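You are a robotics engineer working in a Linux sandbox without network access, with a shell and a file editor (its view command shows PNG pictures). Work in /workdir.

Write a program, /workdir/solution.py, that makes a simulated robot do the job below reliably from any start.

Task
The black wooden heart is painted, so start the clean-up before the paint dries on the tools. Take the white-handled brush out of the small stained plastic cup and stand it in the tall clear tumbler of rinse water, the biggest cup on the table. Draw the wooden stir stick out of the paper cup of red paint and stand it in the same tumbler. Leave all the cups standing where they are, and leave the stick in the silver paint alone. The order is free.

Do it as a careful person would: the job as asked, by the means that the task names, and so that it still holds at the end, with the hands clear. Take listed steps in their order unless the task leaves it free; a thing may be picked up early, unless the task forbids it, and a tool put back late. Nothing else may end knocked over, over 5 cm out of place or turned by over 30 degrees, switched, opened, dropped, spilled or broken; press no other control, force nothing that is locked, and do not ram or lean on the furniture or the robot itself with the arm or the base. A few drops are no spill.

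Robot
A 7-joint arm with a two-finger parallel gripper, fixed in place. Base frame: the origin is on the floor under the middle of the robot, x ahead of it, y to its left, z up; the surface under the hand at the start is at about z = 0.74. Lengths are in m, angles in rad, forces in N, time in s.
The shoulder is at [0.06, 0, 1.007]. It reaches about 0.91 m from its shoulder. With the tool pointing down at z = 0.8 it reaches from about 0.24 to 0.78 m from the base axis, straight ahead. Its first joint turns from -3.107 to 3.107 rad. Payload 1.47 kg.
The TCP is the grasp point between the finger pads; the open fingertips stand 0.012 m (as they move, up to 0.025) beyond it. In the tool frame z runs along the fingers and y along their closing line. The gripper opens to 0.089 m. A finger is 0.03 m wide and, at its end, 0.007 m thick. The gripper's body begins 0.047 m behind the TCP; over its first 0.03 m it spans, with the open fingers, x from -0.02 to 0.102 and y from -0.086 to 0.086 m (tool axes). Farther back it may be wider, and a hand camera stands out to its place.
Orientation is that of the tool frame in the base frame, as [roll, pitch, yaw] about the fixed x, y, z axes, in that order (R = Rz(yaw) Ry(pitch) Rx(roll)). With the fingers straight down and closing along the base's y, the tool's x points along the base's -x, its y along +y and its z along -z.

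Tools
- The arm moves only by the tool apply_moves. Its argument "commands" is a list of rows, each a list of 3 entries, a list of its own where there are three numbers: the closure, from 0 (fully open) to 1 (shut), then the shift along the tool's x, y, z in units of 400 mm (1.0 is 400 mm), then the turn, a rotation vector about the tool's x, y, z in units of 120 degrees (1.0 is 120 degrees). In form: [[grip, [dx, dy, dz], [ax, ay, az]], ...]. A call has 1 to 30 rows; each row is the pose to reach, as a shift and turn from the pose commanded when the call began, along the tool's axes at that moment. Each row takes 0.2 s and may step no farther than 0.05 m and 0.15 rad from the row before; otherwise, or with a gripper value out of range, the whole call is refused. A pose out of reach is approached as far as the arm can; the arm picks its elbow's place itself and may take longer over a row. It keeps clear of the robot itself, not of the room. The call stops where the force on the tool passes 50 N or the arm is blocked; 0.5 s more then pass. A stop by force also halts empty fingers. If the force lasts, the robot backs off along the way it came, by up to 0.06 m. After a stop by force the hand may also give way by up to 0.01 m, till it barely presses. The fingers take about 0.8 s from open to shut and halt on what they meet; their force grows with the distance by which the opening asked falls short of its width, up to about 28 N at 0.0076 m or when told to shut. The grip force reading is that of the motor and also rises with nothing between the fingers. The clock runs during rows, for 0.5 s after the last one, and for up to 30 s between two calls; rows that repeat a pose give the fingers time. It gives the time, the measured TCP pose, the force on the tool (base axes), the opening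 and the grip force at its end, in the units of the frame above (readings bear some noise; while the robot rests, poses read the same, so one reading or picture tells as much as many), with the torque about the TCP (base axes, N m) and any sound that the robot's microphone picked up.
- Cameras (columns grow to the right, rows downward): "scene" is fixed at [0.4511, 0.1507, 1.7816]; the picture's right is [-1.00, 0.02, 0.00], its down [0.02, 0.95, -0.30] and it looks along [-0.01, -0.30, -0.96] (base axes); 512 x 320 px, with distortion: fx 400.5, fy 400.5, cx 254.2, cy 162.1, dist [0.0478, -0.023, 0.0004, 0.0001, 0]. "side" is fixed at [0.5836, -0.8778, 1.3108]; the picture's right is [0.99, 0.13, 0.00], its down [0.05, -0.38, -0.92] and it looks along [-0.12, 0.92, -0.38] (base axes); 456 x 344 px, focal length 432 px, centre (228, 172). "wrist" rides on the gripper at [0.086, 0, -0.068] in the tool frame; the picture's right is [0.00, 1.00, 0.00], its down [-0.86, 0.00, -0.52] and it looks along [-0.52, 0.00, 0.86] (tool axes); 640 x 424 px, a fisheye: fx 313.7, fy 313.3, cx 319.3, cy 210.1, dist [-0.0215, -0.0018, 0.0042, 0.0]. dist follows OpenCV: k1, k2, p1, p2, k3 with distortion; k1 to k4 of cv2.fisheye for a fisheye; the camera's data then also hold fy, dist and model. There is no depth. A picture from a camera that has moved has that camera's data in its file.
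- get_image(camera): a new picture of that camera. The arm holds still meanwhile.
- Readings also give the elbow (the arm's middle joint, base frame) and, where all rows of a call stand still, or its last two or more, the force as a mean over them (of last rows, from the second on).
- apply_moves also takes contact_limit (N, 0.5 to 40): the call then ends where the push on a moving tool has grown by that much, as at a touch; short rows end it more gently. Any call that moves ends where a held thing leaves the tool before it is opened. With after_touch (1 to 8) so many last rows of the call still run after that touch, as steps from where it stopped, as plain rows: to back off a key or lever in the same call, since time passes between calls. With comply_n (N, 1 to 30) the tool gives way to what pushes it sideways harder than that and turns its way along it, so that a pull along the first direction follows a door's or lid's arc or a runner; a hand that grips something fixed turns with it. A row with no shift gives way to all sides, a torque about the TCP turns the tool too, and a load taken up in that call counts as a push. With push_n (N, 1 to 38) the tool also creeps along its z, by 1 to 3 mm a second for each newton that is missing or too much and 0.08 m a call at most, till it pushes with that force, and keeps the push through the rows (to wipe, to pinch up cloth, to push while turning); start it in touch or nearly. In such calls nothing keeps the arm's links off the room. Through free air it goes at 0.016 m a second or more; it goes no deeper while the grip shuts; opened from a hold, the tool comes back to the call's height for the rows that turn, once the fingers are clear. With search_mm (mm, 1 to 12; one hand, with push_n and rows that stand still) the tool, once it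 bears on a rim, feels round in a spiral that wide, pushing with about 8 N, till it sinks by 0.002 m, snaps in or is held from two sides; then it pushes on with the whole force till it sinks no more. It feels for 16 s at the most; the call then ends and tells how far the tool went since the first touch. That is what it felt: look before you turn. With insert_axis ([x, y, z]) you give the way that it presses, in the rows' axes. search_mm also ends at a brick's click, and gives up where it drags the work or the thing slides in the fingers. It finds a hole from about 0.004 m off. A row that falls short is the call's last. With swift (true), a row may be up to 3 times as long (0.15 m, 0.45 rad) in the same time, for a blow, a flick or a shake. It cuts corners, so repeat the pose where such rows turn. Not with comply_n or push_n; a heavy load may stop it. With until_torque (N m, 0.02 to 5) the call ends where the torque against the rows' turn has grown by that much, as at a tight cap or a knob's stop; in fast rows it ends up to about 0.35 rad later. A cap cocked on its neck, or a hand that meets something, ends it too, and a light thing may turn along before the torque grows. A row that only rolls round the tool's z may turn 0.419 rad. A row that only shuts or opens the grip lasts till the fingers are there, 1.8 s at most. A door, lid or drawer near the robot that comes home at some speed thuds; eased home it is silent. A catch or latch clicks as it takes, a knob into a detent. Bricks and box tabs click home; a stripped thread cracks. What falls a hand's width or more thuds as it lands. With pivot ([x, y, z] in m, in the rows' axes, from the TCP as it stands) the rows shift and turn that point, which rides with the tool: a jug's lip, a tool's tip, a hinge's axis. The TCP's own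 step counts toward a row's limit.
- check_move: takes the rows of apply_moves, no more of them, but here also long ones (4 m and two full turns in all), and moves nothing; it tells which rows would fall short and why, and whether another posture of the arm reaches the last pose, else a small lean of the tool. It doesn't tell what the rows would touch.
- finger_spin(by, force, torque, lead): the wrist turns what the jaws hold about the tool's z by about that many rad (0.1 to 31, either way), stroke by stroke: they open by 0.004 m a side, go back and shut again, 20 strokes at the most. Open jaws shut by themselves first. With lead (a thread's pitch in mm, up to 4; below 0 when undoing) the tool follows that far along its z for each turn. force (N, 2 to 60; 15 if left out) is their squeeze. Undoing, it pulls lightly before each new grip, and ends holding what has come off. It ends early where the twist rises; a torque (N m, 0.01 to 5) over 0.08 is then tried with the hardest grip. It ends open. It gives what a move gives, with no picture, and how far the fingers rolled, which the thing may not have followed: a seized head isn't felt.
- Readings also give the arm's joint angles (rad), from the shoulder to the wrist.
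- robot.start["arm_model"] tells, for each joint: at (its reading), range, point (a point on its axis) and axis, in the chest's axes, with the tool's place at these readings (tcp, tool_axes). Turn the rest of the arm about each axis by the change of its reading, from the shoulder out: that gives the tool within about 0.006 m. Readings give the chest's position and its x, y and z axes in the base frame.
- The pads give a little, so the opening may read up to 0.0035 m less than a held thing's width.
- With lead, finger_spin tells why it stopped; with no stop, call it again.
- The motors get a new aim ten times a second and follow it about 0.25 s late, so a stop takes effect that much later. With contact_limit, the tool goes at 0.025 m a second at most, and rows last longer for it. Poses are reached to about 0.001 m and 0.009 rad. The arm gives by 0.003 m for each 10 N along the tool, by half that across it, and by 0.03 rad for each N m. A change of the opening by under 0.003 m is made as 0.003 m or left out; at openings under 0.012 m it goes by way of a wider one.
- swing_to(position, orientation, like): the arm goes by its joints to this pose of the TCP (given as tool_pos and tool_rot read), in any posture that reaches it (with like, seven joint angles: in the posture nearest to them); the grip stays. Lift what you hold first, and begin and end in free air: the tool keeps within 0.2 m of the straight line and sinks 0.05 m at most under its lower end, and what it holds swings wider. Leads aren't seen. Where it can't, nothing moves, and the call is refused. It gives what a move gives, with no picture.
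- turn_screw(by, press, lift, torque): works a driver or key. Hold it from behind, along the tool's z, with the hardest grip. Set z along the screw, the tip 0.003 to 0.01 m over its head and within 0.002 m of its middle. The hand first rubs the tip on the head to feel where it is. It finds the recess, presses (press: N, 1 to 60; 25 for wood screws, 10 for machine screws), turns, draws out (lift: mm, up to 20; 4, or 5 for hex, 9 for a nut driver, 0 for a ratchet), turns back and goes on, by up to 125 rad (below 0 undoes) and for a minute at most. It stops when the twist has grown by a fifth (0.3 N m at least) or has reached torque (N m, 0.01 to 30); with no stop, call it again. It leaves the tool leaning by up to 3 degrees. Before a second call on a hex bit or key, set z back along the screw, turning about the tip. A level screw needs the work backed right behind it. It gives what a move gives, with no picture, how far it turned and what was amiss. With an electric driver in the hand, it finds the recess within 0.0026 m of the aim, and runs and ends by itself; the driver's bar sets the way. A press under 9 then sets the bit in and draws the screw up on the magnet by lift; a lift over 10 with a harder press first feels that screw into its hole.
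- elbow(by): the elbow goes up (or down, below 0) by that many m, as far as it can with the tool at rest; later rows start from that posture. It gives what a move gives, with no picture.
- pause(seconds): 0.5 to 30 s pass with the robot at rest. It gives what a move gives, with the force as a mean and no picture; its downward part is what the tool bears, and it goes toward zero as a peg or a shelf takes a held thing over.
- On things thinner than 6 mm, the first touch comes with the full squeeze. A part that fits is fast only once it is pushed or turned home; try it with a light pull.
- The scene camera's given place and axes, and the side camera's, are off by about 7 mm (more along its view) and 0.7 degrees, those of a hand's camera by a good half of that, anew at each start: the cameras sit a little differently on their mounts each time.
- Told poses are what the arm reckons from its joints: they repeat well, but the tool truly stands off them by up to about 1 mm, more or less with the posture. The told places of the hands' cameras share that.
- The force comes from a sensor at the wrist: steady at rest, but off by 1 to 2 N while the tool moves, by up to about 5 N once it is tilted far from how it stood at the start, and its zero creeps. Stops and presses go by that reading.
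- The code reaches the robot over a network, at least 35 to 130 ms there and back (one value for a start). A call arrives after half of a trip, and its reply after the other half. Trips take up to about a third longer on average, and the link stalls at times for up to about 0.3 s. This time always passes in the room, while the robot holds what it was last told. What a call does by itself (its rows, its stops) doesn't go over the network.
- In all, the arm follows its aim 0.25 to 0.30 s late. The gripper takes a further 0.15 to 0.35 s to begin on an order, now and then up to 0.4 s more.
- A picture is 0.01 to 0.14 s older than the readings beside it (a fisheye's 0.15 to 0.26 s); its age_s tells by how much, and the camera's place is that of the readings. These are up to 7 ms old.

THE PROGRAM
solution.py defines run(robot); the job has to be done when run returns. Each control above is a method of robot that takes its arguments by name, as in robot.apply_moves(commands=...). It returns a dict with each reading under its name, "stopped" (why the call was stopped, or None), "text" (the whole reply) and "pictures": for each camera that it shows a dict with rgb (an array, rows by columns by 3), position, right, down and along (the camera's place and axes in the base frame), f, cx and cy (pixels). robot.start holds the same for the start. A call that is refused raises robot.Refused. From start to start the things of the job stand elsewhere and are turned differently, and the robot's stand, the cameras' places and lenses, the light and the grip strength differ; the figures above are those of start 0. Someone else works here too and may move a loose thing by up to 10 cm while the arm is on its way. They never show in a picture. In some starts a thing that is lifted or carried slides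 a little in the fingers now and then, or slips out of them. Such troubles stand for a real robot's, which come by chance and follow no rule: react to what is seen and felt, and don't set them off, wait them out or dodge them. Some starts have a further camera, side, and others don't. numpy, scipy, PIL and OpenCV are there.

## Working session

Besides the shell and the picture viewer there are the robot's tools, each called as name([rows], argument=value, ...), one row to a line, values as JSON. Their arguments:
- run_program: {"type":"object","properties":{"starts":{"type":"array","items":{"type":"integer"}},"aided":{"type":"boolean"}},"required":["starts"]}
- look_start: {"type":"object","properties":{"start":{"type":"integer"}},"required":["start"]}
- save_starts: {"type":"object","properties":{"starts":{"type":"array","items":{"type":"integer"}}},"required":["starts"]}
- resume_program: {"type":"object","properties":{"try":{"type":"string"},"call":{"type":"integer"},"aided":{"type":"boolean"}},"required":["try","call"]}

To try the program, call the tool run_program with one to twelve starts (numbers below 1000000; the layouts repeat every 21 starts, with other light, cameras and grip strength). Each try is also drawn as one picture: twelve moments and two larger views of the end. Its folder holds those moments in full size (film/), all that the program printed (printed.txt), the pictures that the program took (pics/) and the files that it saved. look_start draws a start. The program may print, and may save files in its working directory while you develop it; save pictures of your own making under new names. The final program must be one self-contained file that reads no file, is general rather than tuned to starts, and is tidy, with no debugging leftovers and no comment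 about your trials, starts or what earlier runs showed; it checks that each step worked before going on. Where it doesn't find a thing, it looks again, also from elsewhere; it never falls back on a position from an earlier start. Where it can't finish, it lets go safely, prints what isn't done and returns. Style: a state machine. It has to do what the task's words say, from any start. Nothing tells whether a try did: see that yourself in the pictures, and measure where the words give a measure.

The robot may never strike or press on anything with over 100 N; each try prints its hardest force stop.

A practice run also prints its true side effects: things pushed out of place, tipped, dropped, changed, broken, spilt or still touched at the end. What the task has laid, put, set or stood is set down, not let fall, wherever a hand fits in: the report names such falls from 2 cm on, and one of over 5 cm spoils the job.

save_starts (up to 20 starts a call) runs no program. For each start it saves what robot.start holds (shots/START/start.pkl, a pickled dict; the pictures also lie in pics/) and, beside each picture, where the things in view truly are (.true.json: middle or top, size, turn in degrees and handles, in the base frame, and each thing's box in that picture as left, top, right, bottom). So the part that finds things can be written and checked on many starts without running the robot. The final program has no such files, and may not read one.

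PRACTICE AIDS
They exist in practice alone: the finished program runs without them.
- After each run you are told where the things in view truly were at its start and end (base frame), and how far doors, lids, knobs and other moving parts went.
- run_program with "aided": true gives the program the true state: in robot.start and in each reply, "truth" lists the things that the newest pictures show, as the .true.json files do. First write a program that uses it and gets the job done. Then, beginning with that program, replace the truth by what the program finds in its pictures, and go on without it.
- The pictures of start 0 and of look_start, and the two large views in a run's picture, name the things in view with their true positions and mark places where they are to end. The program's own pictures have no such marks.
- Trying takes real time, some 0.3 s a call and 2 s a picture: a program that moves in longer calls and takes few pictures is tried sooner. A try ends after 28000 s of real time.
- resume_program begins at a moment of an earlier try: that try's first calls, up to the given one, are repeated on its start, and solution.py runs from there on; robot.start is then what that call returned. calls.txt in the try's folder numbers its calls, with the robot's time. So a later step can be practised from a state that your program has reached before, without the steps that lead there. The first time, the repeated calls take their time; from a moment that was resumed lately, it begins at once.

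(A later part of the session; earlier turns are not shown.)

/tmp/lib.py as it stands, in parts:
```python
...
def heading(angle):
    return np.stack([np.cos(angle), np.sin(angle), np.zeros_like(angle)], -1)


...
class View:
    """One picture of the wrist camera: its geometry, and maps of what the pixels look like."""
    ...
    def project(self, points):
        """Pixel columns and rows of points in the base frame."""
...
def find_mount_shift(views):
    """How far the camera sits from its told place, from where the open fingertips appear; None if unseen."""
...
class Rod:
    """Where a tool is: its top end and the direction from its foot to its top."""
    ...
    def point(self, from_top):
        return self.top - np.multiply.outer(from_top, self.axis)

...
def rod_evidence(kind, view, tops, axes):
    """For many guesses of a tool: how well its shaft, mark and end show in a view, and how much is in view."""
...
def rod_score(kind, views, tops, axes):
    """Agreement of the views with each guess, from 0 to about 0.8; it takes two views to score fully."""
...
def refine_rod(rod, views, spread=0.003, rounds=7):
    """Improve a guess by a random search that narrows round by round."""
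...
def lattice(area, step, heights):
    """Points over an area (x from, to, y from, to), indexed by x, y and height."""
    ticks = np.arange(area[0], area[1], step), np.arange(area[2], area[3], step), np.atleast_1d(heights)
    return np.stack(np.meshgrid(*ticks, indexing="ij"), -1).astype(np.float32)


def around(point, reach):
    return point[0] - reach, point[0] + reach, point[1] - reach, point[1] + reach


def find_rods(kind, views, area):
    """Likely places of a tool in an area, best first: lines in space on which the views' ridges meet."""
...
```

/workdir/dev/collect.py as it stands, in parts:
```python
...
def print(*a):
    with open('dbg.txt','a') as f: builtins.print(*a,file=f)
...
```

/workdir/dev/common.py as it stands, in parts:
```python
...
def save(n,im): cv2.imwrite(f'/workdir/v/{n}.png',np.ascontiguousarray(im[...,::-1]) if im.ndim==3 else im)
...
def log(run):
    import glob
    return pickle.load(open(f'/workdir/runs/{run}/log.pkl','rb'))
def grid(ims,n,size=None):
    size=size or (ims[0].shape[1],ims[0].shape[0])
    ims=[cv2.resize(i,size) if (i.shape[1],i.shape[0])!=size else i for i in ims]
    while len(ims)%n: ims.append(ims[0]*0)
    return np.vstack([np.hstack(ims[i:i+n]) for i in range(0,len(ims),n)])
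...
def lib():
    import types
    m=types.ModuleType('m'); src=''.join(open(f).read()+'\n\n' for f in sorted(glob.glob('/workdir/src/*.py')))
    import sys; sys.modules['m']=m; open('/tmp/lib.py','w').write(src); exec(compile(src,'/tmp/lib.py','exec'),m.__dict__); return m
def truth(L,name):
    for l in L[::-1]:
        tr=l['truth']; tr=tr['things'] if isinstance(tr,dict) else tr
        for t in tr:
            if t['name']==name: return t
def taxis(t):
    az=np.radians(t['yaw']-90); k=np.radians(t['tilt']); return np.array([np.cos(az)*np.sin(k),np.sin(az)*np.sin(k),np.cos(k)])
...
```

```bash
cd /workdir/dev && cat > bench.py <<'E'
from common import *
import itertools, time, sys
m=lib()
NM={m.STICK:'red stir stick',m.BRUSH:'art brush'}
def trod(L,k):
    t=truth(L,NM[k])
    if t is None: return None
    u=taxis(t); return m.Rod(k,t['centre']+u*k.length/2,u)
def cases():
    for d in sorted(os.listdir('/workdir/runs')):
        if d<'006' or not os.path.exists(f'/workdir/runs/{d}/log.pkl'): continue
        L=log(d)
        if not L: continue
        V=[m.View(l,*l['tool'],l['grip']) for l in L[:4]]
        sh=L[-1].get('shift'); sh=m.find_mount_shift(V) if sh is None else sh
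        if sh is None: sh=np.zeros(3)
        V=[m.View(l,*l['tool'],l['grip'],sh) for l in L]
        i=0
        for tag,g in itertools.groupby([l['tag'] for l in L]):
            n=len(list(g)); I=list(range(i,i+n)); i+=n; l=L[I[0]]
            if tag in('survey','first','second'):
                if l.get('held') is not None or n<4: continue
                for k in NM:
                    for nn in ([4] if n<7 else [4,n]):
                        yield d,I[0],'survey%d'%nn,k,[V[j] for j in I[:nn]],trod(L[:I[nn-1]+1],k)
            elif tag in('locate','confirm','red stir stick','art brush','stir stick','brush') and 2<=n<=3:
                nm=l['kind'] if tag in('locate','confirm') else tag
                k=m.STICK if 'stick' in nm else m.BRUSH
                yield d,I[0],'close%d'%n,k,[V[j] for j in I],trod(L[:I[-1]+1],k)
def where(t):
    if t.axis[2]<0.2: return 'lying'
    return 'home' if t.middle[0]>0.55 and t.middle[1]>-0.22 else 'tumbler'
def draw(v,rods):
    im=v.picture['rgb'].copy()
    for r,c in rods:
        if r is None: continue
        for k,(x,y) in enumerate(zip(*v.project(r.point(np.array([-0.005,r.kind.length+0.005]))))): cv2.circle(im,(int(x),int(y)),4-2*k,c,1)
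    return im
if __name__=='__main__':
    for d,i,typ,k,V,t in cases():
        if t is None: continue
        if where(t)=='home' and '-a' not in sys.argv: continue
        r=m.refine_rod(t,V)
        ev=np.array([np.ravel(m.rod_evidence(k,v,r.top[None],r.axis[None])) for v in V])
        print(d,i,typ,k.name,where(t),'%.2f'%r.score,'err',(r.middle-t.middle).round(3),'shaft',ev[:,0].round(2),'mark',ev[:,1].round(2),'seen',ev[:,3].round(1))
E
python3 bench.py | sed 's/  */ /g'
```

```text
007_start2 11 survey4 stir stick tumbler 0.28 err [ 0.002 0.002 -0.005] shaft [0.51 0. 0. 0.47] mark [0.55 0. 0. 0.31] seen [1. 0. 0. 1.]
007_start2 11 survey10 stir stick tumbler 0.36 err [ 0.002 0.001 -0.003] shaft [0.47 0. 0. 0.44 0. 0. 0.63 0. 0. 0. ] mark [0.57 0. 0. 0.33 0. 0. 0.96 0.01 0. 0. ] seen [1. 0. 0. 1. 0. 0. 1. 0. 0. 0.]
008_start17 26 close3 brush tumbler 0.32 err [-0.001 -0. -0.004] shaft [0.63 0.18 0.37] mark [0.47 0.9 0.91] seen [1. 1. 1.]
008_start17 29 survey4 stir stick lying 0.46 err [-0.001 0.001 -0.009] shaft [0.39 0. 0. 0.61] mark [0.93 0. 0. 0.97] seen [1. 0. 0. 1.]
008_start17 29 survey10 stir stick lying 0.36 err [ 0. 0.001 -0.008] shaft [0.3 0. 0. 0.63 0.61 0.58 0.56 0. 0. 0. ] mark [0.82 0. 0. 0.98 0.98 0.89 0.86 0. 0. 0. ] seen [1. 0. 0. 1. 1. 1. 1. 1. 0. 0.]
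008_start17 29 survey4 brush tumbler 0.03 err [-0.001 0.004 -0.003] shaft [0. 0. 0.08 0. ] mark [0.65 0. 0.79 0.99] seen [0.2 0. 1. 1. ]
008_start17 29 survey10 brush tumbler 0.05 err [ 0.001 0.003 -0.006] shaft [0. 0. 0.04 0. 0.3 0.04 0. 0. 0. 0. ] mark [0.38 0. 0.43 0.62 0. 0.89 0. 0.15 0. 0. ] seen [0.2 0. 1. 1. 1. 1. 0. 0. 0. 0. ]
008_start2 10 close3 stir stick tumbler 0.57 err [0.002 0. 0.002] shaft [0.6 0.58 0.59] mark [0.98 0.95 0.99] seen [1. 1. 1.]
008_start2 19 close3 brush tumbler 0.12 err [ 0.005 -0.004 0.001] shaft [0.7 0.17 0.11] mark [0.04 0.27 0.11] seen [1. 1. 1.]
008_start4 12 close3 stir stick tumbler 0.03 err [ 0.008 -0.003 0.003] shaft [0.17 0. 0.16] mark [0. 0. 0.] seen [1. 1. 1.]
008_start4 15 survey4 stir stick tumbler 0.02 err [ 0.005 -0.001 -0.005] shaft [0.16 0. 0. 0.05] mark [0. 0. 0. 0.] seen [1. 0. 0. 0.2]
008_start4 21 close2 stir stick tumbler 0.00 err [-0.001 -0. -0. ] shaft [0. 0.] mark [0. 0.] seen [0. 0.]
008_start4 23 survey4 stir stick tumbler 0.02 err [ 0.004 -0.002 -0.004] shaft [0.18 0. 0. 0.05] mark [0. 0. 0. 0.] seen [1. 0. 0. 0.2]
008_start4 23 survey7 stir stick tumbler 0.03 err [ 0.003 -0.001 -0.004] shaft [0.15 0. 0. 0.05 0. 0. 0.09] mark [0. 0. 0. 0. 0. 0. 0.] seen [1. 0. 0. 0.2 0. 0. 1. ]
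008_start4 30 close3 stir stick tumbler 0.03 err [ 0.008 -0.004 0.001] shaft [0.18 0.19 0. ] mark [0. 0. 0.] seen [1. 1. 1.]
008_start4 33 survey4 stir stick tumbler 0.02 err [ 0.005 -0.002 -0.003] shaft [0.17 0. 0. 0.05] mark [0. 0. 0. 0.] seen [1. 0. 0. 0.2]
008_start4 33 survey7 stir stick tumbler 0.03 err [ 0.003 0.001 -0.003] shaft [0.14 0. 0. 0. 0. 0. 0.09] mark [0. 0. 0. 0. 0. 0. 0.] seen [1. 0. 0. 0.2 0. 0. 1. ]
008_start4 40 close3 stir stick tumbler 0.03 err [ 0.006 -0.003 0.001] shaft [0.17 0.2 0. ] mark [0. 0. 0.] seen [1. 1. 1.]
008_start4 43 survey4 stir stick tumbler 0.02 err [ 0.004 -0.001 -0.005] shaft [0.16 0. 0. 0.07] mark [0. 0. 0. 0.] seen [1. 0. 0. 0.2]
008_start4 58 close3 brush tumbler 0.03 err [ 0.006 -0.005 0. ] shaft [0.07 0.24 0.02] mark [0.14 0.02 0. ] seen [1. 1. 1.]
008_start4 61 survey4 stir stick tumbler 0.02 err [ 0.005 0.006 -0.001] shaft [0.13 0. 0. 0.04] mark [0. 0. 0. 0.] seen [1. 0. 0. 0.1]
008_start4 61 survey10 stir stick tumbler 0.05 err [ 0.003 0.003 -0.001] shaft [0.08 0. 0. 0.03 0. 0. 0.35 0. 0. 0. ] mark [0. 0. 0. 0. 0. 0. 0. 0. 0. 0.] seen [1. 0. 0. 0.1 0. 0. 1. 0. 0. 0. ]
008_start4 61 survey4 brush tumbler 0.04 err [ 0.007 0.001 -0.007] shaft [0.09 0. 0. 0.22] mark [0.53 0. 0. 0.31] seen [1. 0. 0. 0.2]
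008_start4 61 survey10 brush tumbler 0.07 err [ 0.009 0. -0.003] shaft [0.07 0. 0. 0.16 0. 0. 0.18 0. 0. 0. ] mark [0.56 0. 0. 0.31 0. 0. 0.34 0. 0. 0. ] seen [1. 0. 0. 0.2 0. 0. 1. 0. 0. 0. ]
009_start21 9 survey4 stir stick lying 0.43 err [ 0.001 0.005 -0.009] shaft [0.47 0. 0.57 0.46] mark [0.9 0. 0.99 0.71] seen [1. 0. 1. 1.]
009_start21 9 survey7 stir stick lying 0.40 err [ 0.005 0.003 -0.001] shaft [0. 0. 0.57 0.6 0.6 0. 0.6 ] mark [0.24 0. 0.99 0.99 0.99 0. 0.92] seen [1. 0. 1. 1. 1. 0. 1.]
009_start21 9 survey4 brush lying 0.05 err [ 0.007 -0.007 0.003] shaft [0.23 0. 0.17 0.2 ] mark [0. 0. 0.02 0. ] seen [1. 0. 1. 1.]
009_start21 9 survey7 brush lying 0.05 err [ 0.008 -0.009 0.004] shaft [0.22 0. 0.15 0.2 0.38 0.09 0.19] mark [0. 0. 0.03 0. 0. 0.16 0. ] seen [1. 0. 1. 1. 0.5 1. 1. ]
009_start21 16 close2 stir stick lying 0.63 err [ 0.002 0.004 -0.006] shaft [0.64 0.62] mark [1. 1.] seen [1. 1.]
009_start21 18 close2 brush lying 0.05 err [ 0.007 -0.007 -0.001] shaft [0.2 0.15] mark [0. 0.16] seen [1. 1.]
009_start22 12 survey4 stir stick lying 0.56 err [-0.001 0.001 -0.007] shaft [0.59 0. 0.57 0.59] mark [1. 0. 1. 0.9] seen [1. 0. 1. 1.]
009_start22 12 survey7 stir stick lying 0.56 err [-0.001 0.001 -0.005] shaft [0.57 0. 0.57 0.59 0.58 0. 0.59] mark [0.99 0. 0.99 0.91 0.99 0. 0.95] seen [1. 0. 1. 1. 1. 0. 1.]
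009_start22 12 survey4 brush lying 0.04 err [ 0.001 -0.01 -0.002] shaft [0.16 0. 0.19 0.1 ] mark [0. 0. 0. 0.] seen [1. 0. 1. 1.]
009_start22 12 survey7 brush lying 0.03 err [-0.001 -0.004 -0.002] shaft [0.11 0. 0.14 0.1 0.12 0.18 0.09] mark [0. 0. 0. 0. 0. 0.02 0.01] seen [1. 0. 1. 1. 1. 1. 1.]
009_start22 19 close2 stir stick lying 0.61 err [-0.001 0.002 -0.003] shaft [0.62 0.61] mark [0.99 1. ] seen [1. 1.]
009_start22 21 close2 brush lying 0.03 err [-0. -0.003 0.003] shaft [0.12 0.14] mark [0. 0.] seen [1. 1.]
009_start24 9 survey4 stir stick lying 0.54 err [ 0.004 0.002 -0.007] shaft [0.58 0. 0.55 0.57] mark [0.99 0. 0.96 0.94] seen [1. 0. 1. 1.]
009_start24 9 survey7 stir stick lying 0.52 err [ 0.004 0.002 -0.007] shaft [0.52 0. 0.53 0.61 0.58 0. 0.55] mark [0.92 0. 0.94 0.97 0.96 0. 0.87] seen [1. 0. 1. 1. 1. 0. 1.]
009_start24 9 survey4 brush lying 0.50 err [ 0.002 -0.002 -0. ] shaft [0.58 0.39 0.58 0.63] mark [0.84 0.7 0.99 0.98] seen [1. 1. 1. 1.]
009_start24 9 survey7 brush lying 0.46 err [ 0.002 -0.002 -0.001] shaft [0.6 0.35 0.57 0.56 0.46 0.46 0.64] mark [0.87 0.71 1. 0.95 0. 0.92 0.94] seen [1. 1. 1. 1. 0.4 1. 1. ]
009_start24 16 close2 stir stick lying 0.63 err [ 0.003 0.001 -0.001] shaft [0.64 0.62] mark [1. 1.] seen [1. 1.]
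009_start24 18 close2 brush lying 0.58 err [0.001 0.001 0.002] shaft [0.67 0.51] mark [0.98 0.99] seen [1. 1.]
009_start26 6 survey4 stir stick lying 0.05 err [-0.001 0.006 -0.009] shaft [0.3 0. 0.04 0.33] mark [0. 0. 0. 0.] seen [1. 0. 1. 1.]
009_start26 6 survey7 stir stick lying 0.06 err [-0.002 0.006 0. ] shaft [0.22 0. 0.04 0.31 0.24 0.35 0.43] mark [0. 0. 0. 0. 0. 0. 0.] seen [1. 0. 1. 1. 1. 1. 1.]
009_start26 13 close2 stir stick lying 0.10 err [-0.003 0.009 0.003] shaft [0.41 0.37] mark [0. 0.] seen [1. 1.]
009_start28 9 survey4 stir stick lying 0.52 err [ 0.002 0.001 -0.005] shaft [0.55 0. 0.53 0.52] mark [0.99 0. 1. 0.94] seen [1. 0. 1. 1.]
009_start28 9 survey7 stir stick lying 0.52 err [ 0.002 0. -0.005] shaft [0.56 0. 0.52 0.52 0.53 0. 0.57] mark [0.98 0. 1. 0.94 0.95 0. 0.99] seen [1. 0. 1. 1. 1. 0. 1.]
009_start28 9 survey4 brush lying 0.30 err [ 0.002 0.001 -0.008] shaft [0.33 0.29 0.47 0.28] mark [0.89 0.83 0.97 0.96] seen [1. 1. 0.5 1. ]
009_start28 9 survey7 brush lying 0.29 err [ 0.003 0.001 -0.008] shaft [0.33 0.29 0.47 0.27 0. 0. 0.27] mark [0.88 0.83 0.97 0.96 0. 0. 0.95] seen [1. 1. 0.5 1. 0. 0. 1. ]
009_start28 16 close2 stir stick lying 0.58 err [ 0.002 0.001 -0.001] shaft [0.57 0.6 ] mark [0.99 1. ] seen [1. 1.]
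009_start28 18 close2 brush lying 0.43 err [0.004 0.003 0.004] shaft [0.52 0.36] mark [1. 0.96] seen [1. 1.]
009_start31 6 survey4 stir stick lying 0.50 err [ 0.002 -0. -0.006] shaft [0.56 0. 0.55 0.52] mark [0.94 0. 0.96 0.82] seen [1. 0. 1. 1.]
009_start31 6 survey7 stir stick lying 0.48 err [ 0.002 -0.001 -0.006] shaft [0.51 0. 0.52 0.56 0.57 0.45 0.58] mark [0.82 0. 0.92 0.93 0.94 0.83 0.95] seen [1. 0. 1. 1. 1. 1. 1.]
009_start31 6 survey4 brush lying 0.02 err [-0.001 -0.001 -0.007] shaft [0. 0.05 0.17 0. ] mark [0. 0. 0.01 0.13] seen [0. 1. 1. 1.]
009_start31 6 survey7 brush lying 0.03 err [-0. -0.004 0.001] shaft [0. 0.05 0.15 0.02 0.07 0.09 0.27] mark [0. 0. 0.01 0.12 0.07 0.01 0.09] seen [0. 1. 1. 1. 1. 1. 1.]
009_start31 13 close2 stir stick lying 0.63 err [ 0.001 0.001 -0.002] shaft [0.62 0.64] mark [1. 1.] seen [1. 1.]
009_start31 15 close2 brush lying 0.07 err [ 0. 0.004 -0.001] shaft [0.14 0.33] mark [0.16 0.02] seen [1. 1.]
009_start35 6 survey4 stir stick lying 0.58 err [ 0.001 0.001 -0.007] shaft [0.6 0. 0.59 0.61] mark [0.99 0. 1. 0.95] seen [1. 0. 1. 1.]
009_start35 6 survey7 stir stick lying 0.58 err [ 0.002 0.001 -0.006] shaft [0.6 0. 0.59 0.61 0.61 0. 0.6 ] mark [0.98 0. 1. 0.97 1. 0. 0.96] seen [1. 0. 1. 1. 1. 0. 1.]
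009_start35 6 survey4 brush lying 0.04 err [ 0.001 -0.006 0. ] shaft [0.19 0. 0.12 0.15] mark [0. 0. 0.14 0. ] seen [1. 0. 1. 1.]
009_start35 6 survey7 brush lying 0.04 err [ 0.001 -0.006 0. ] shaft [0.19 0. 0.13 0.15 0. 0.15 0.12] mark [0. 0. 0.09 0. 0. 0.02 0. ] seen [1. 0. 1. 1. 0. 0.8 1. ]
009_start35 13 close2 stir stick lying 0.64 err [ 0.001 0.001 -0.002] shaft [0.64 0.64] mark [1. 1.] seen [1. 1.]
009_start35 15 close2 brush lying 0.05 err [ 0.001 -0.002 -0.002] shaft [0.15 0.12] mark [0. 0.27] seen [1. 1.]
009_start38 9 survey4 stir stick lying 0.38 err [ 0. 0.002 -0.009] shaft [0.29 0. 0.54 0.55] mark [0.56 0. 0.95 0.9 ] seen [1. 0. 1. 1.]
009_start38 9 survey7 stir stick lying 0.35 err [ 0.001 0.001 -0.009] shaft [0.25 0. 0.5 0.6 0.18 0.48 0. ] mark [0.56 0. 0.91 0.97 0.99 0.67 0. ] seen [1. 0. 1. 1. 0.1 1. 0. ]
009_start38 9 survey4 brush lying 0.28 err [ 0.005 0. -0.004] shaft [0. 0.2 0.43 0.32] mark [0. 0.65 0.98 0.96] seen [0. 1. 1. 1.]
009_start38 9 survey7 brush lying 0.24 err [ 0.005 0. -0.004] shaft [0. 0.17 0.46 0.35 0.4 0.3 0. ] mark [0. 0.46 0.92 0.98 0.96 0.91 0.74] seen [0. 1. 1. 1. 1. 1. 1.]
009_start38 16 close2 stir stick lying 0.63 err [ 0.002 0.001 -0.003] shaft [0.65 0.65] mark [1. 0.95] seen [1. 1.]
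009_start38 18 close2 brush lying 0.49 err [ 0.005 0.002 -0.002] shaft [0.59 0.39] mark [1. 0.98] seen [1. 1.]
```

```bash
cd /workdir/dev && cat > t.py <<'E'
from bench import *
L=log('009_start21')
save('a',grid([l['rgb'] for l in L if l['tag']=='second'][:7]+[L[-1]['rgb'],L[-2]['rgb']],3,(560,371)))
E
python3 t.py
```

```text
(no output)
```

View /workdir/v/a.png

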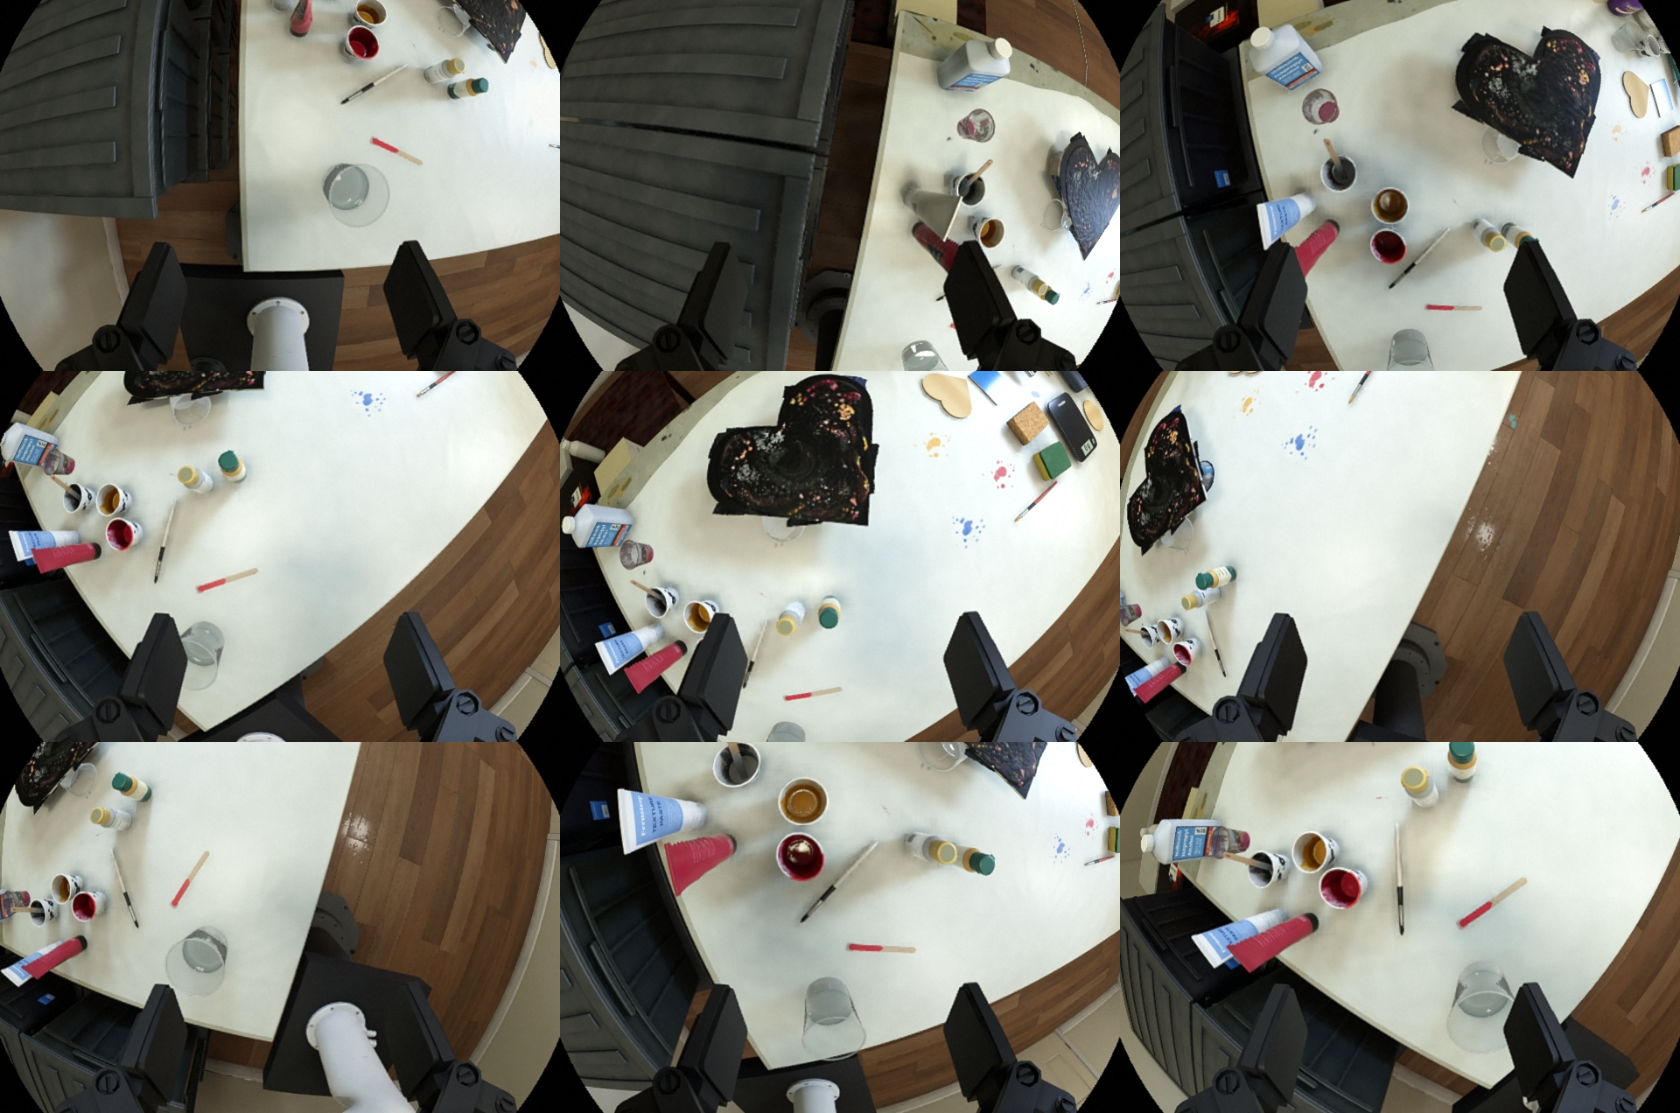

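```bash
cd /workdir/dev && cat > bench.py <<'E'
from common import *
import itertools, time, sys
m=lib()
NM={m.STICK:'red stir stick',m.BRUSH:'art brush'}
def trod(L,k,V):
    t=truth(L,NM[k])
    if t is None: return None
    a=np.radians(t['tilt']); az=np.radians(np.arange(0,360,3.0))
    U=m.heading(az)*np.sin(a)+m.UP*np.cos(a); c=np.array(t['centre'])
    O=m.lattice((-.004,.005,-.004,.005),0.004,[-0.004,0]).reshape(-1,3)
    U2=np.repeat(U,len(O),0); C=c+np.tile(O,(len(U),1))
    u=U2[np.argmax(m.rod_score(k,V,C+U2*k.length/2,U2))]
    return m.Rod(k,c+u*k.length/2,u)
def runs():
    return [d for d in sorted(os.listdir('/workdir/runs')) if d>='006' and os.path.exists(f'/workdir/runs/{d}/log.pkl')]
def cases(d):
        L=log(d)
        if not L: return
        V=[m.View(l,*l['tool'],l['grip']) for l in L[:4]]
        sh=L[-1].get('shift'); sh=m.find_mount_shift(V) if sh is None else sh
        if sh is None: sh=np.zeros(3)
        V=[m.View(l,*l['tool'],l['grip'],sh) for l in L]
        i=0
        for tag,g in itertools.groupby([l['tag'] for l in L]):
            n=len(list(g)); I=list(range(i,i+n)); i+=n; l=L[I[0]]
            if tag in('survey','first','second'):
                if l.get('held') is not None or n<4: continue
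                for k in NM:
                    for nn in ([4] if n<7 else [4,n]):
                        W=[V[j] for j in I[:nn]]
                        yield I[0],'survey%d'%nn,k,W,trod(L[:I[nn-1]+1],k,W)
            elif tag in('locate','confirm','red stir stick','art brush','stir stick','brush') and 2<=n<=3:
                nm=l['kind'] if tag in('locate','confirm') else tag
                k=m.STICK if 'stick' in nm else m.BRUSH; W=[V[j] for j in I]
                yield I[0],'close%d'%n,k,W,trod(L[:I[-1]+1],k,W)
def where(t):
    if t.axis[2]<0.2: return 'lying'
    return 'home' if t.middle[0]>0.55 and t.middle[1]>-0.22 else 'tumbler'
def draw(v,rods):
    im=v.picture['rgb'].copy()
    for r,c in rods:
        if r is None: continue
        for k,(x,y) in enumerate(zip(*v.project(r.point(np.array([-0.005,r.kind.length+0.005]))))): cv2.circle(im,(int(x),int(y)),4-2*k,c,1)
    return im
def one(d):
    out=[]
    for i,typ,k,V,t in cases(d):
        if t is None: continue
        close=typ.startswith('close')
        if close and max(m.rod_evidence(k,v,t.top[None],t.axis[None])[3][0] for v in V)<0.5: continue
        r=m.refine_rod(t,V); t0=time.time()
        R=m.find_rods(k,V,m.around(t.middle+0.01,0.16) if close else m.WORKSPACE); dt=time.time()-t0
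        ok=[np.linalg.norm(x.top-t.top)<0.015 and x.axis@t.axis>0.9 for x in R]
        hit=next((x for x,o in zip(R,ok) if o),None); far=[x for x in R if np.linalg.norm(x.middle-t.middle)>0.04]
        flag='' if ok and ok[0] else 'MISS' if hit is None else 'SECOND'
        out.append(('%s %d %s %s %s true %.2f hit %.2f false %.2f %s err %s %.1fs %s'%(d,i,typ,k.name,where(t),r.score,hit.score if hit else 0,far[0].score if far else 0,
            far[0].middle.round(2) if far else '',(1000*(hit.top-t.top)).round() if hit else '',dt,flag),(typ[:5],k.name,where(t)),r.score,hit.score if hit else 0,far[0].score if far else 0,flag))
    return out
if __name__=='__main__':
    from multiprocessing import Pool
    cv2.setNumThreads(1)
    sel=[a for a in sys.argv[1:] if a[0]!='-']
    with Pool(2) as p: O=sum(p.map(one,[d for d in runs() if not sel or any(d.startswith(s) for s in sel)],1),[])
    open('/tmp/bench.txt','w').write('\n'.join(o[0] for o in O))
    for o in O:
        if o[5] or '-a' in sys.argv: print(o[0])
    for key in sorted({o[1] for o in O}):
        A=np.array([o[2:5] for o in O if o[1]==key]); print(key,len(A),'true min/med %.2f %.2f'%(A[:,0].min(),np.median(A[:,0])),'hit min/med %.2f %.2f'%(A[:,1].min(),np.median(A[:,1])),'false med/max %.2f %.2f'%(np.median(A[:,2]),A[:,2].max()),'bad',sum(bool(o[5]) for o in O if o[1]==key))
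E
time OMP_NUM_THREADS=1 python3 bench.py | sed 's/  */ /g'
```

```text
006_start14 4 close3 stir stick home true 0.79 hit 0.00 false 0.22 [ 0.62 -0.12 0.88] err 0.4s MISS
006_start17 4 close3 stir stick home true 0.79 hit 0.00 false 0.25 [ 0.58 -0.18 0.85] err 0.5s MISS
006_start2 4 close3 stir stick home true 0.78 hit 0.00 false 0.24 [ 0.62 -0.14 0.85] err 0.4s MISS
006_start2 7 close3 brush home true 0.56 hit 0.00 false 0.23 [ 0.72 -0.13 0.81] err 0.4s MISS
006_start4 4 close3 stir stick home true 0.79 hit 0.00 false 0.27 [ 0.57 -0.13 0.83] err 0.4s MISS
007_start2 11 survey4 stir stick tumbler true 0.28 hit 0.00 false 0.39 [ 0.99 -0.01 0.89] err 1.8s MISS
007_start2 11 survey10 stir stick tumbler true 0.36 hit 0.00 false 0.30 [ 0.29 -0.15 0.83] err 4.2s MISS
007_start2 21 close2 brush home true 0.74 hit 0.00 false 0.39 [ 0.77 -0.07 0.81] err 0.3s MISS
007_start4 7 close2 brush home true 0.76 hit 0.00 false 0.40 [ 0.73 -0.07 0.83] err 0.3s MISS
008_start17 0 survey4 stir stick home true 0.67 hit 0.00 false 0.42 [ 0.97 -0.03 0.88] err 1.8s MISS
008_start17 6 survey4 stir stick home true 0.66 hit 0.00 false 0.43 [ 0.97 -0.03 0.89] err 1.8s MISS
008_start17 20 close2 brush home true 0.77 hit 0.00 false 0.37 [ 0.73 -0.12 0.81] err 0.3s MISS
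008_start17 26 close3 brush tumbler true 0.35 hit 0.00 false 0.24 [ 0.61 -0.58 0.84] err 0.4s MISS
008_start17 29 survey4 stir stick lying true 0.46 hit 0.00 false 0.45 [ 0.97 -0.03 0.89] err 1.9s MISS
008_start17 29 survey10 stir stick lying true 0.36 hit 0.36 false 0.45 [ 0.97 -0.03 0.89] err [ 1. 1. -8.] 4.0s SECOND
008_start17 29 survey4 brush tumbler true 0.10 hit 0.00 false 0.34 [ 0.69 -0.07 0.91] err 1.7s MISS
008_start17 29 survey10 brush tumbler true 0.08 hit 0.00 false 0.31 [0.12 0. 0.74] err 4.0s MISS
008_start2 13 close2 brush home true 0.71 hit 0.00 false 0.55 [0.7 0. 0.89] err 0.3s MISS
008_start4 0 survey4 brush home true 0.36 hit 0.42 false 0.42 [ 0.7 -0.02 0.91] err [ 2. -5. 8.] 1.7s SECOND
008_start4 15 survey4 stir stick tumbler true 0.25 hit 0.00 false 0.44 [ 0.96 -0. 0.9 ] err 1.9s MISS
008_start4 15 survey4 brush home true 0.53 hit 0.00 false 0.24 [ 0.8 -0.45 0.78] err 1.7s MISS
008_start4 23 survey4 stir stick tumbler true 0.22 hit 0.00 false 0.38 [ 0.97 -0.01 0.89] err 1.9s MISS
008_start4 33 survey4 stir stick tumbler true 0.22 hit 0.00 false 0.40 [ 0.98 -0.01 0.87] err 2.1s MISS
008_start4 33 survey4 brush home true 0.39 hit 0.34 false 0.42 [ 0.7 -0.02 0.91] err [3. 2. 2.] 1.8s SECOND
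008_start4 33 survey7 brush home true 0.43 hit 0.00 false 0.31 [ 0.84 -0.01 0.87] err 3.1s MISS
008_start4 43 survey4 stir stick tumbler true 0.22 hit 0.00 false 0.43 [ 0.97 -0. 0.89] err 1.9s MISS
008_start4 43 survey4 brush home true 0.46 hit 0.44 false 0.35 [ 0.81 -0.46 0.78] err [ 1. -1. -0.] 1.8s SECOND
008_start4 58 close3 brush tumbler true 0.13 hit 0.00 false 0.17 [ 0.15 -0.05 0.83] err 0.4s MISS
008_start4 61 survey4 stir stick tumbler true 0.12 hit 0.00 false 0.40 [ 0.96 -0.01 0.89] err 1.9s MISS
008_start4 61 survey10 stir stick tumbler true 0.29 hit 0.00 false 0.40 [ 0.96 -0.01 0.89] err 4.1s MISS
008_start4 61 survey4 brush tumbler true 0.14 hit 0.00 false 0.33 [ 0.81 -0.46 0.78] err 1.8s MISS
008_start4 61 survey10 brush tumbler true 0.23 hit 0.00 false 0.30 [ 0.13 -0. 0.76] err 4.1s MISS
009_start21 0 survey4 brush home true 0.43 hit 0.37 false 0.30 [ 0.71 -0.01 0.91] err [-0. 0. 1.] 1.9s SECOND
009_start21 6 close2 brush home true 0.78 hit 0.00 false 0.38 [0.65 0. 0.88] err 0.3s MISS
009_start22 6 close2 brush home true 0.77 hit 0.00 false 0.36 [ 0.71 -0.15 0.83] err 0.3s MISS
009_start22 9 close2 brush home true 0.77 hit 0.00 false 0.36 [ 0.71 -0.15 0.84] err 0.3s MISS
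009_start22 12 survey4 brush lying true 0.26 hit 0.00 false 0.35 [ 0.63 -0.06 0.9 ] err 1.9s MISS
009_start22 12 survey7 brush lying true 0.17 hit 0.00 false 0.35 [ 0.13 -0.01 0.77] err 3.1s MISS
009_start24 6 close2 brush home true 0.77 hit 0.00 false 0.43 [0.65 0.01 0.87] err 0.3s MISS
009_start26 6 survey4 stir stick lying true 0.16 hit 0.00 false 0.25 [0.96 0.13 0.82] err 1.7s MISS
009_start26 6 survey7 stir stick lying true 0.20 hit 0.20 false 0.25 [0.96 0.13 0.82] err [-0. 8. -4.] 2.9s SECOND
009_start26 6 survey4 brush home true 0.26 hit 0.00 false 0.31 [ 0.89 -0.46 0.78] err 1.7s MISS
009_start26 6 survey7 brush home true 0.23 hit 0.23 false 0.32 [ 0.15 -0.05 0.82] err [ 5. 5. -7.] 2.8s SECOND
009_start26 13 close2 stir stick lying true 0.27 hit 0.27 false 0.29 [ 0.59 -0.17 0.86] err [2. 6. 2.] 0.3s SECOND
009_start26 15 close2 brush home true 0.23 hit 0.00 false 0.38 [0.8 0.06 0.83] err 0.3s MISS
009_start28 6 close2 brush home true 0.73 hit 0.00 false 0.33 [ 0.72 -0.07 0.81] err 0.3s MISS
009_start31 6 survey4 brush lying true 0.25 hit 0.25 false 0.31 [ 0.85 -0.34 0.87] err [-2. -5. -4.] 1.9s SECOND
009_start31 6 survey7 brush lying true 0.15 hit 0.15 false 0.32 [0.13 0. 0.75] err [-2. -4. 0.] 3.1s SECOND
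009_start31 15 close2 brush lying true 0.38 hit 0.38 false 0.41 [0.78 0.02 0.88] err [-0. 1. 1.] 0.3s SECOND
009_start35 0 survey4 brush home true 0.68 hit 0.00 false 0.33 [ 0.89 -0.46 0.78] err 2.0s MISS
009_start35 6 survey7 brush lying true 0.31 hit 0.00 false 0.37 [ 0.11 -0.06 0.77] err 3.1s MISS
009_start38 0 survey4 stir stick home true 0.59 hit 0.00 false 0.40 [ 0.98 -0.04 0.87] err 1.9s MISS
009_start38 6 close2 brush home true 0.76 hit 0.00 false 0.36 [ 0.71 -0.15 0.84] err 0.3s MISS
009_start38 9 survey4 stir stick lying true 0.38 hit 0.00 false 0.48 [ 0.98 -0.04 0.88] err 1.9s MISS
009_start38 9 survey4 brush lying true 0.26 hit 0.00 false 0.32 [ 0.69 -0.07 0.91] err 1.8s MISS
009_start38 9 survey7 brush lying true 0.24 hit 0.00 false 0.24 [0.13 0. 0.75] err 2.9s MISS
('close', 'brush', 'home') 19 true min/med 0.23 0.71 hit min/med 0.00 0.00 false med/max 0.36 0.55 bad 12
('close', 'brush', 'lying') 7 true min/med 0.38 0.43 hit min/med 0.37 0.43 false med/max 0.38 0.45 bad 1
('close', 'brush', 'tumbler') 3 true min/med 0.13 0.35 hit min/med 0.00 0.00 false med/max 0.24 0.37 bad 2
('close', 'stir stick', 'home') 13 true min/med 0.76 0.78 hit min/med 0.00 0.67 false med/max 0.27 0.41 bad 4
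('close', 'stir stick', 'lying') 8 true min/med 0.27 0.63 hit min/med 0.27 0.63 false med/max 0.19 0.29 bad 1
('close', 'stir stick', 'tumbler') 4 true min/med 0.33 0.33 hit min/med 0.32 0.33 false med/max 0.21 0.27 bad 0
('surve', 'brush', 'home') 33 true min/med 0.23 0.54 hit min/med 0.00 0.54 false med/max 0.31 0.42 bad 9
('surve', 'brush', 'lying') 14 true min/med 0.15 0.28 hit min/med 0.00 0.25 false med/max 0.32 0.39 bad 7
('surve', 'brush', 'tumbler') 4 true min/med 0.08 0.12 hit min/med 0.00 0.00 false med/max 0.32 0.34 bad 4
('surve', 'stir stick', 'home') 23 true min/med 0.59 0.67 hit min/med 0.00 0.67 false med/max 0.40 0.48 bad 3
('surve', 'stir stick', 'lying') 18 true min/med 0.16 0.49 hit min/med 0.00 0.49 false med/max 0.42 0.48 bad 5
('surve', 'stir stick', 'tumbler') 10 true min/med 0.12 0.26 hit min/med 0.00 0.00 false med/max 0.40 0.44 bad 8
real	2m18.268s
user	3m59.197s
sys	0m24.277s
```

```bash
cd /workdir/dev && cat > t.py <<'E'
from bench import *
ims=[]
def crop(v,r,k=2.0,h=70):
    x,y=[int(a) for a in v.project(r.middle)]; im=np.pad(draw(v,[(r,(0,255,0))]),((300,300),(300,300),(0,0)))
    x=np.clip(x,-100,740); y=np.clip(y,-100,520)
    return up(im[y+300-h:y+300+h,x+300-h:x+300+h],k)
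for d,ii in (('008_start2',(13,19)),('008_start17',(26,)),('008_start4',(58,12)),('009_start26',(13,15)),('009_start31',(15,)),('006_start2',(7,))):
    for i,typ,k,V,t in cases(d):
        if i in ii:
            ims+=[crop(v,t) for v in V]
            if (d,i)==('008_start2',13):
                ims+=[crop(v,m.find_rods(k,V,m.around(t.middle+0.01,0.16))[0]) for v in V]
save('a',grid(ims,6))
E
python3 t.py
```

```text
(no output)
```

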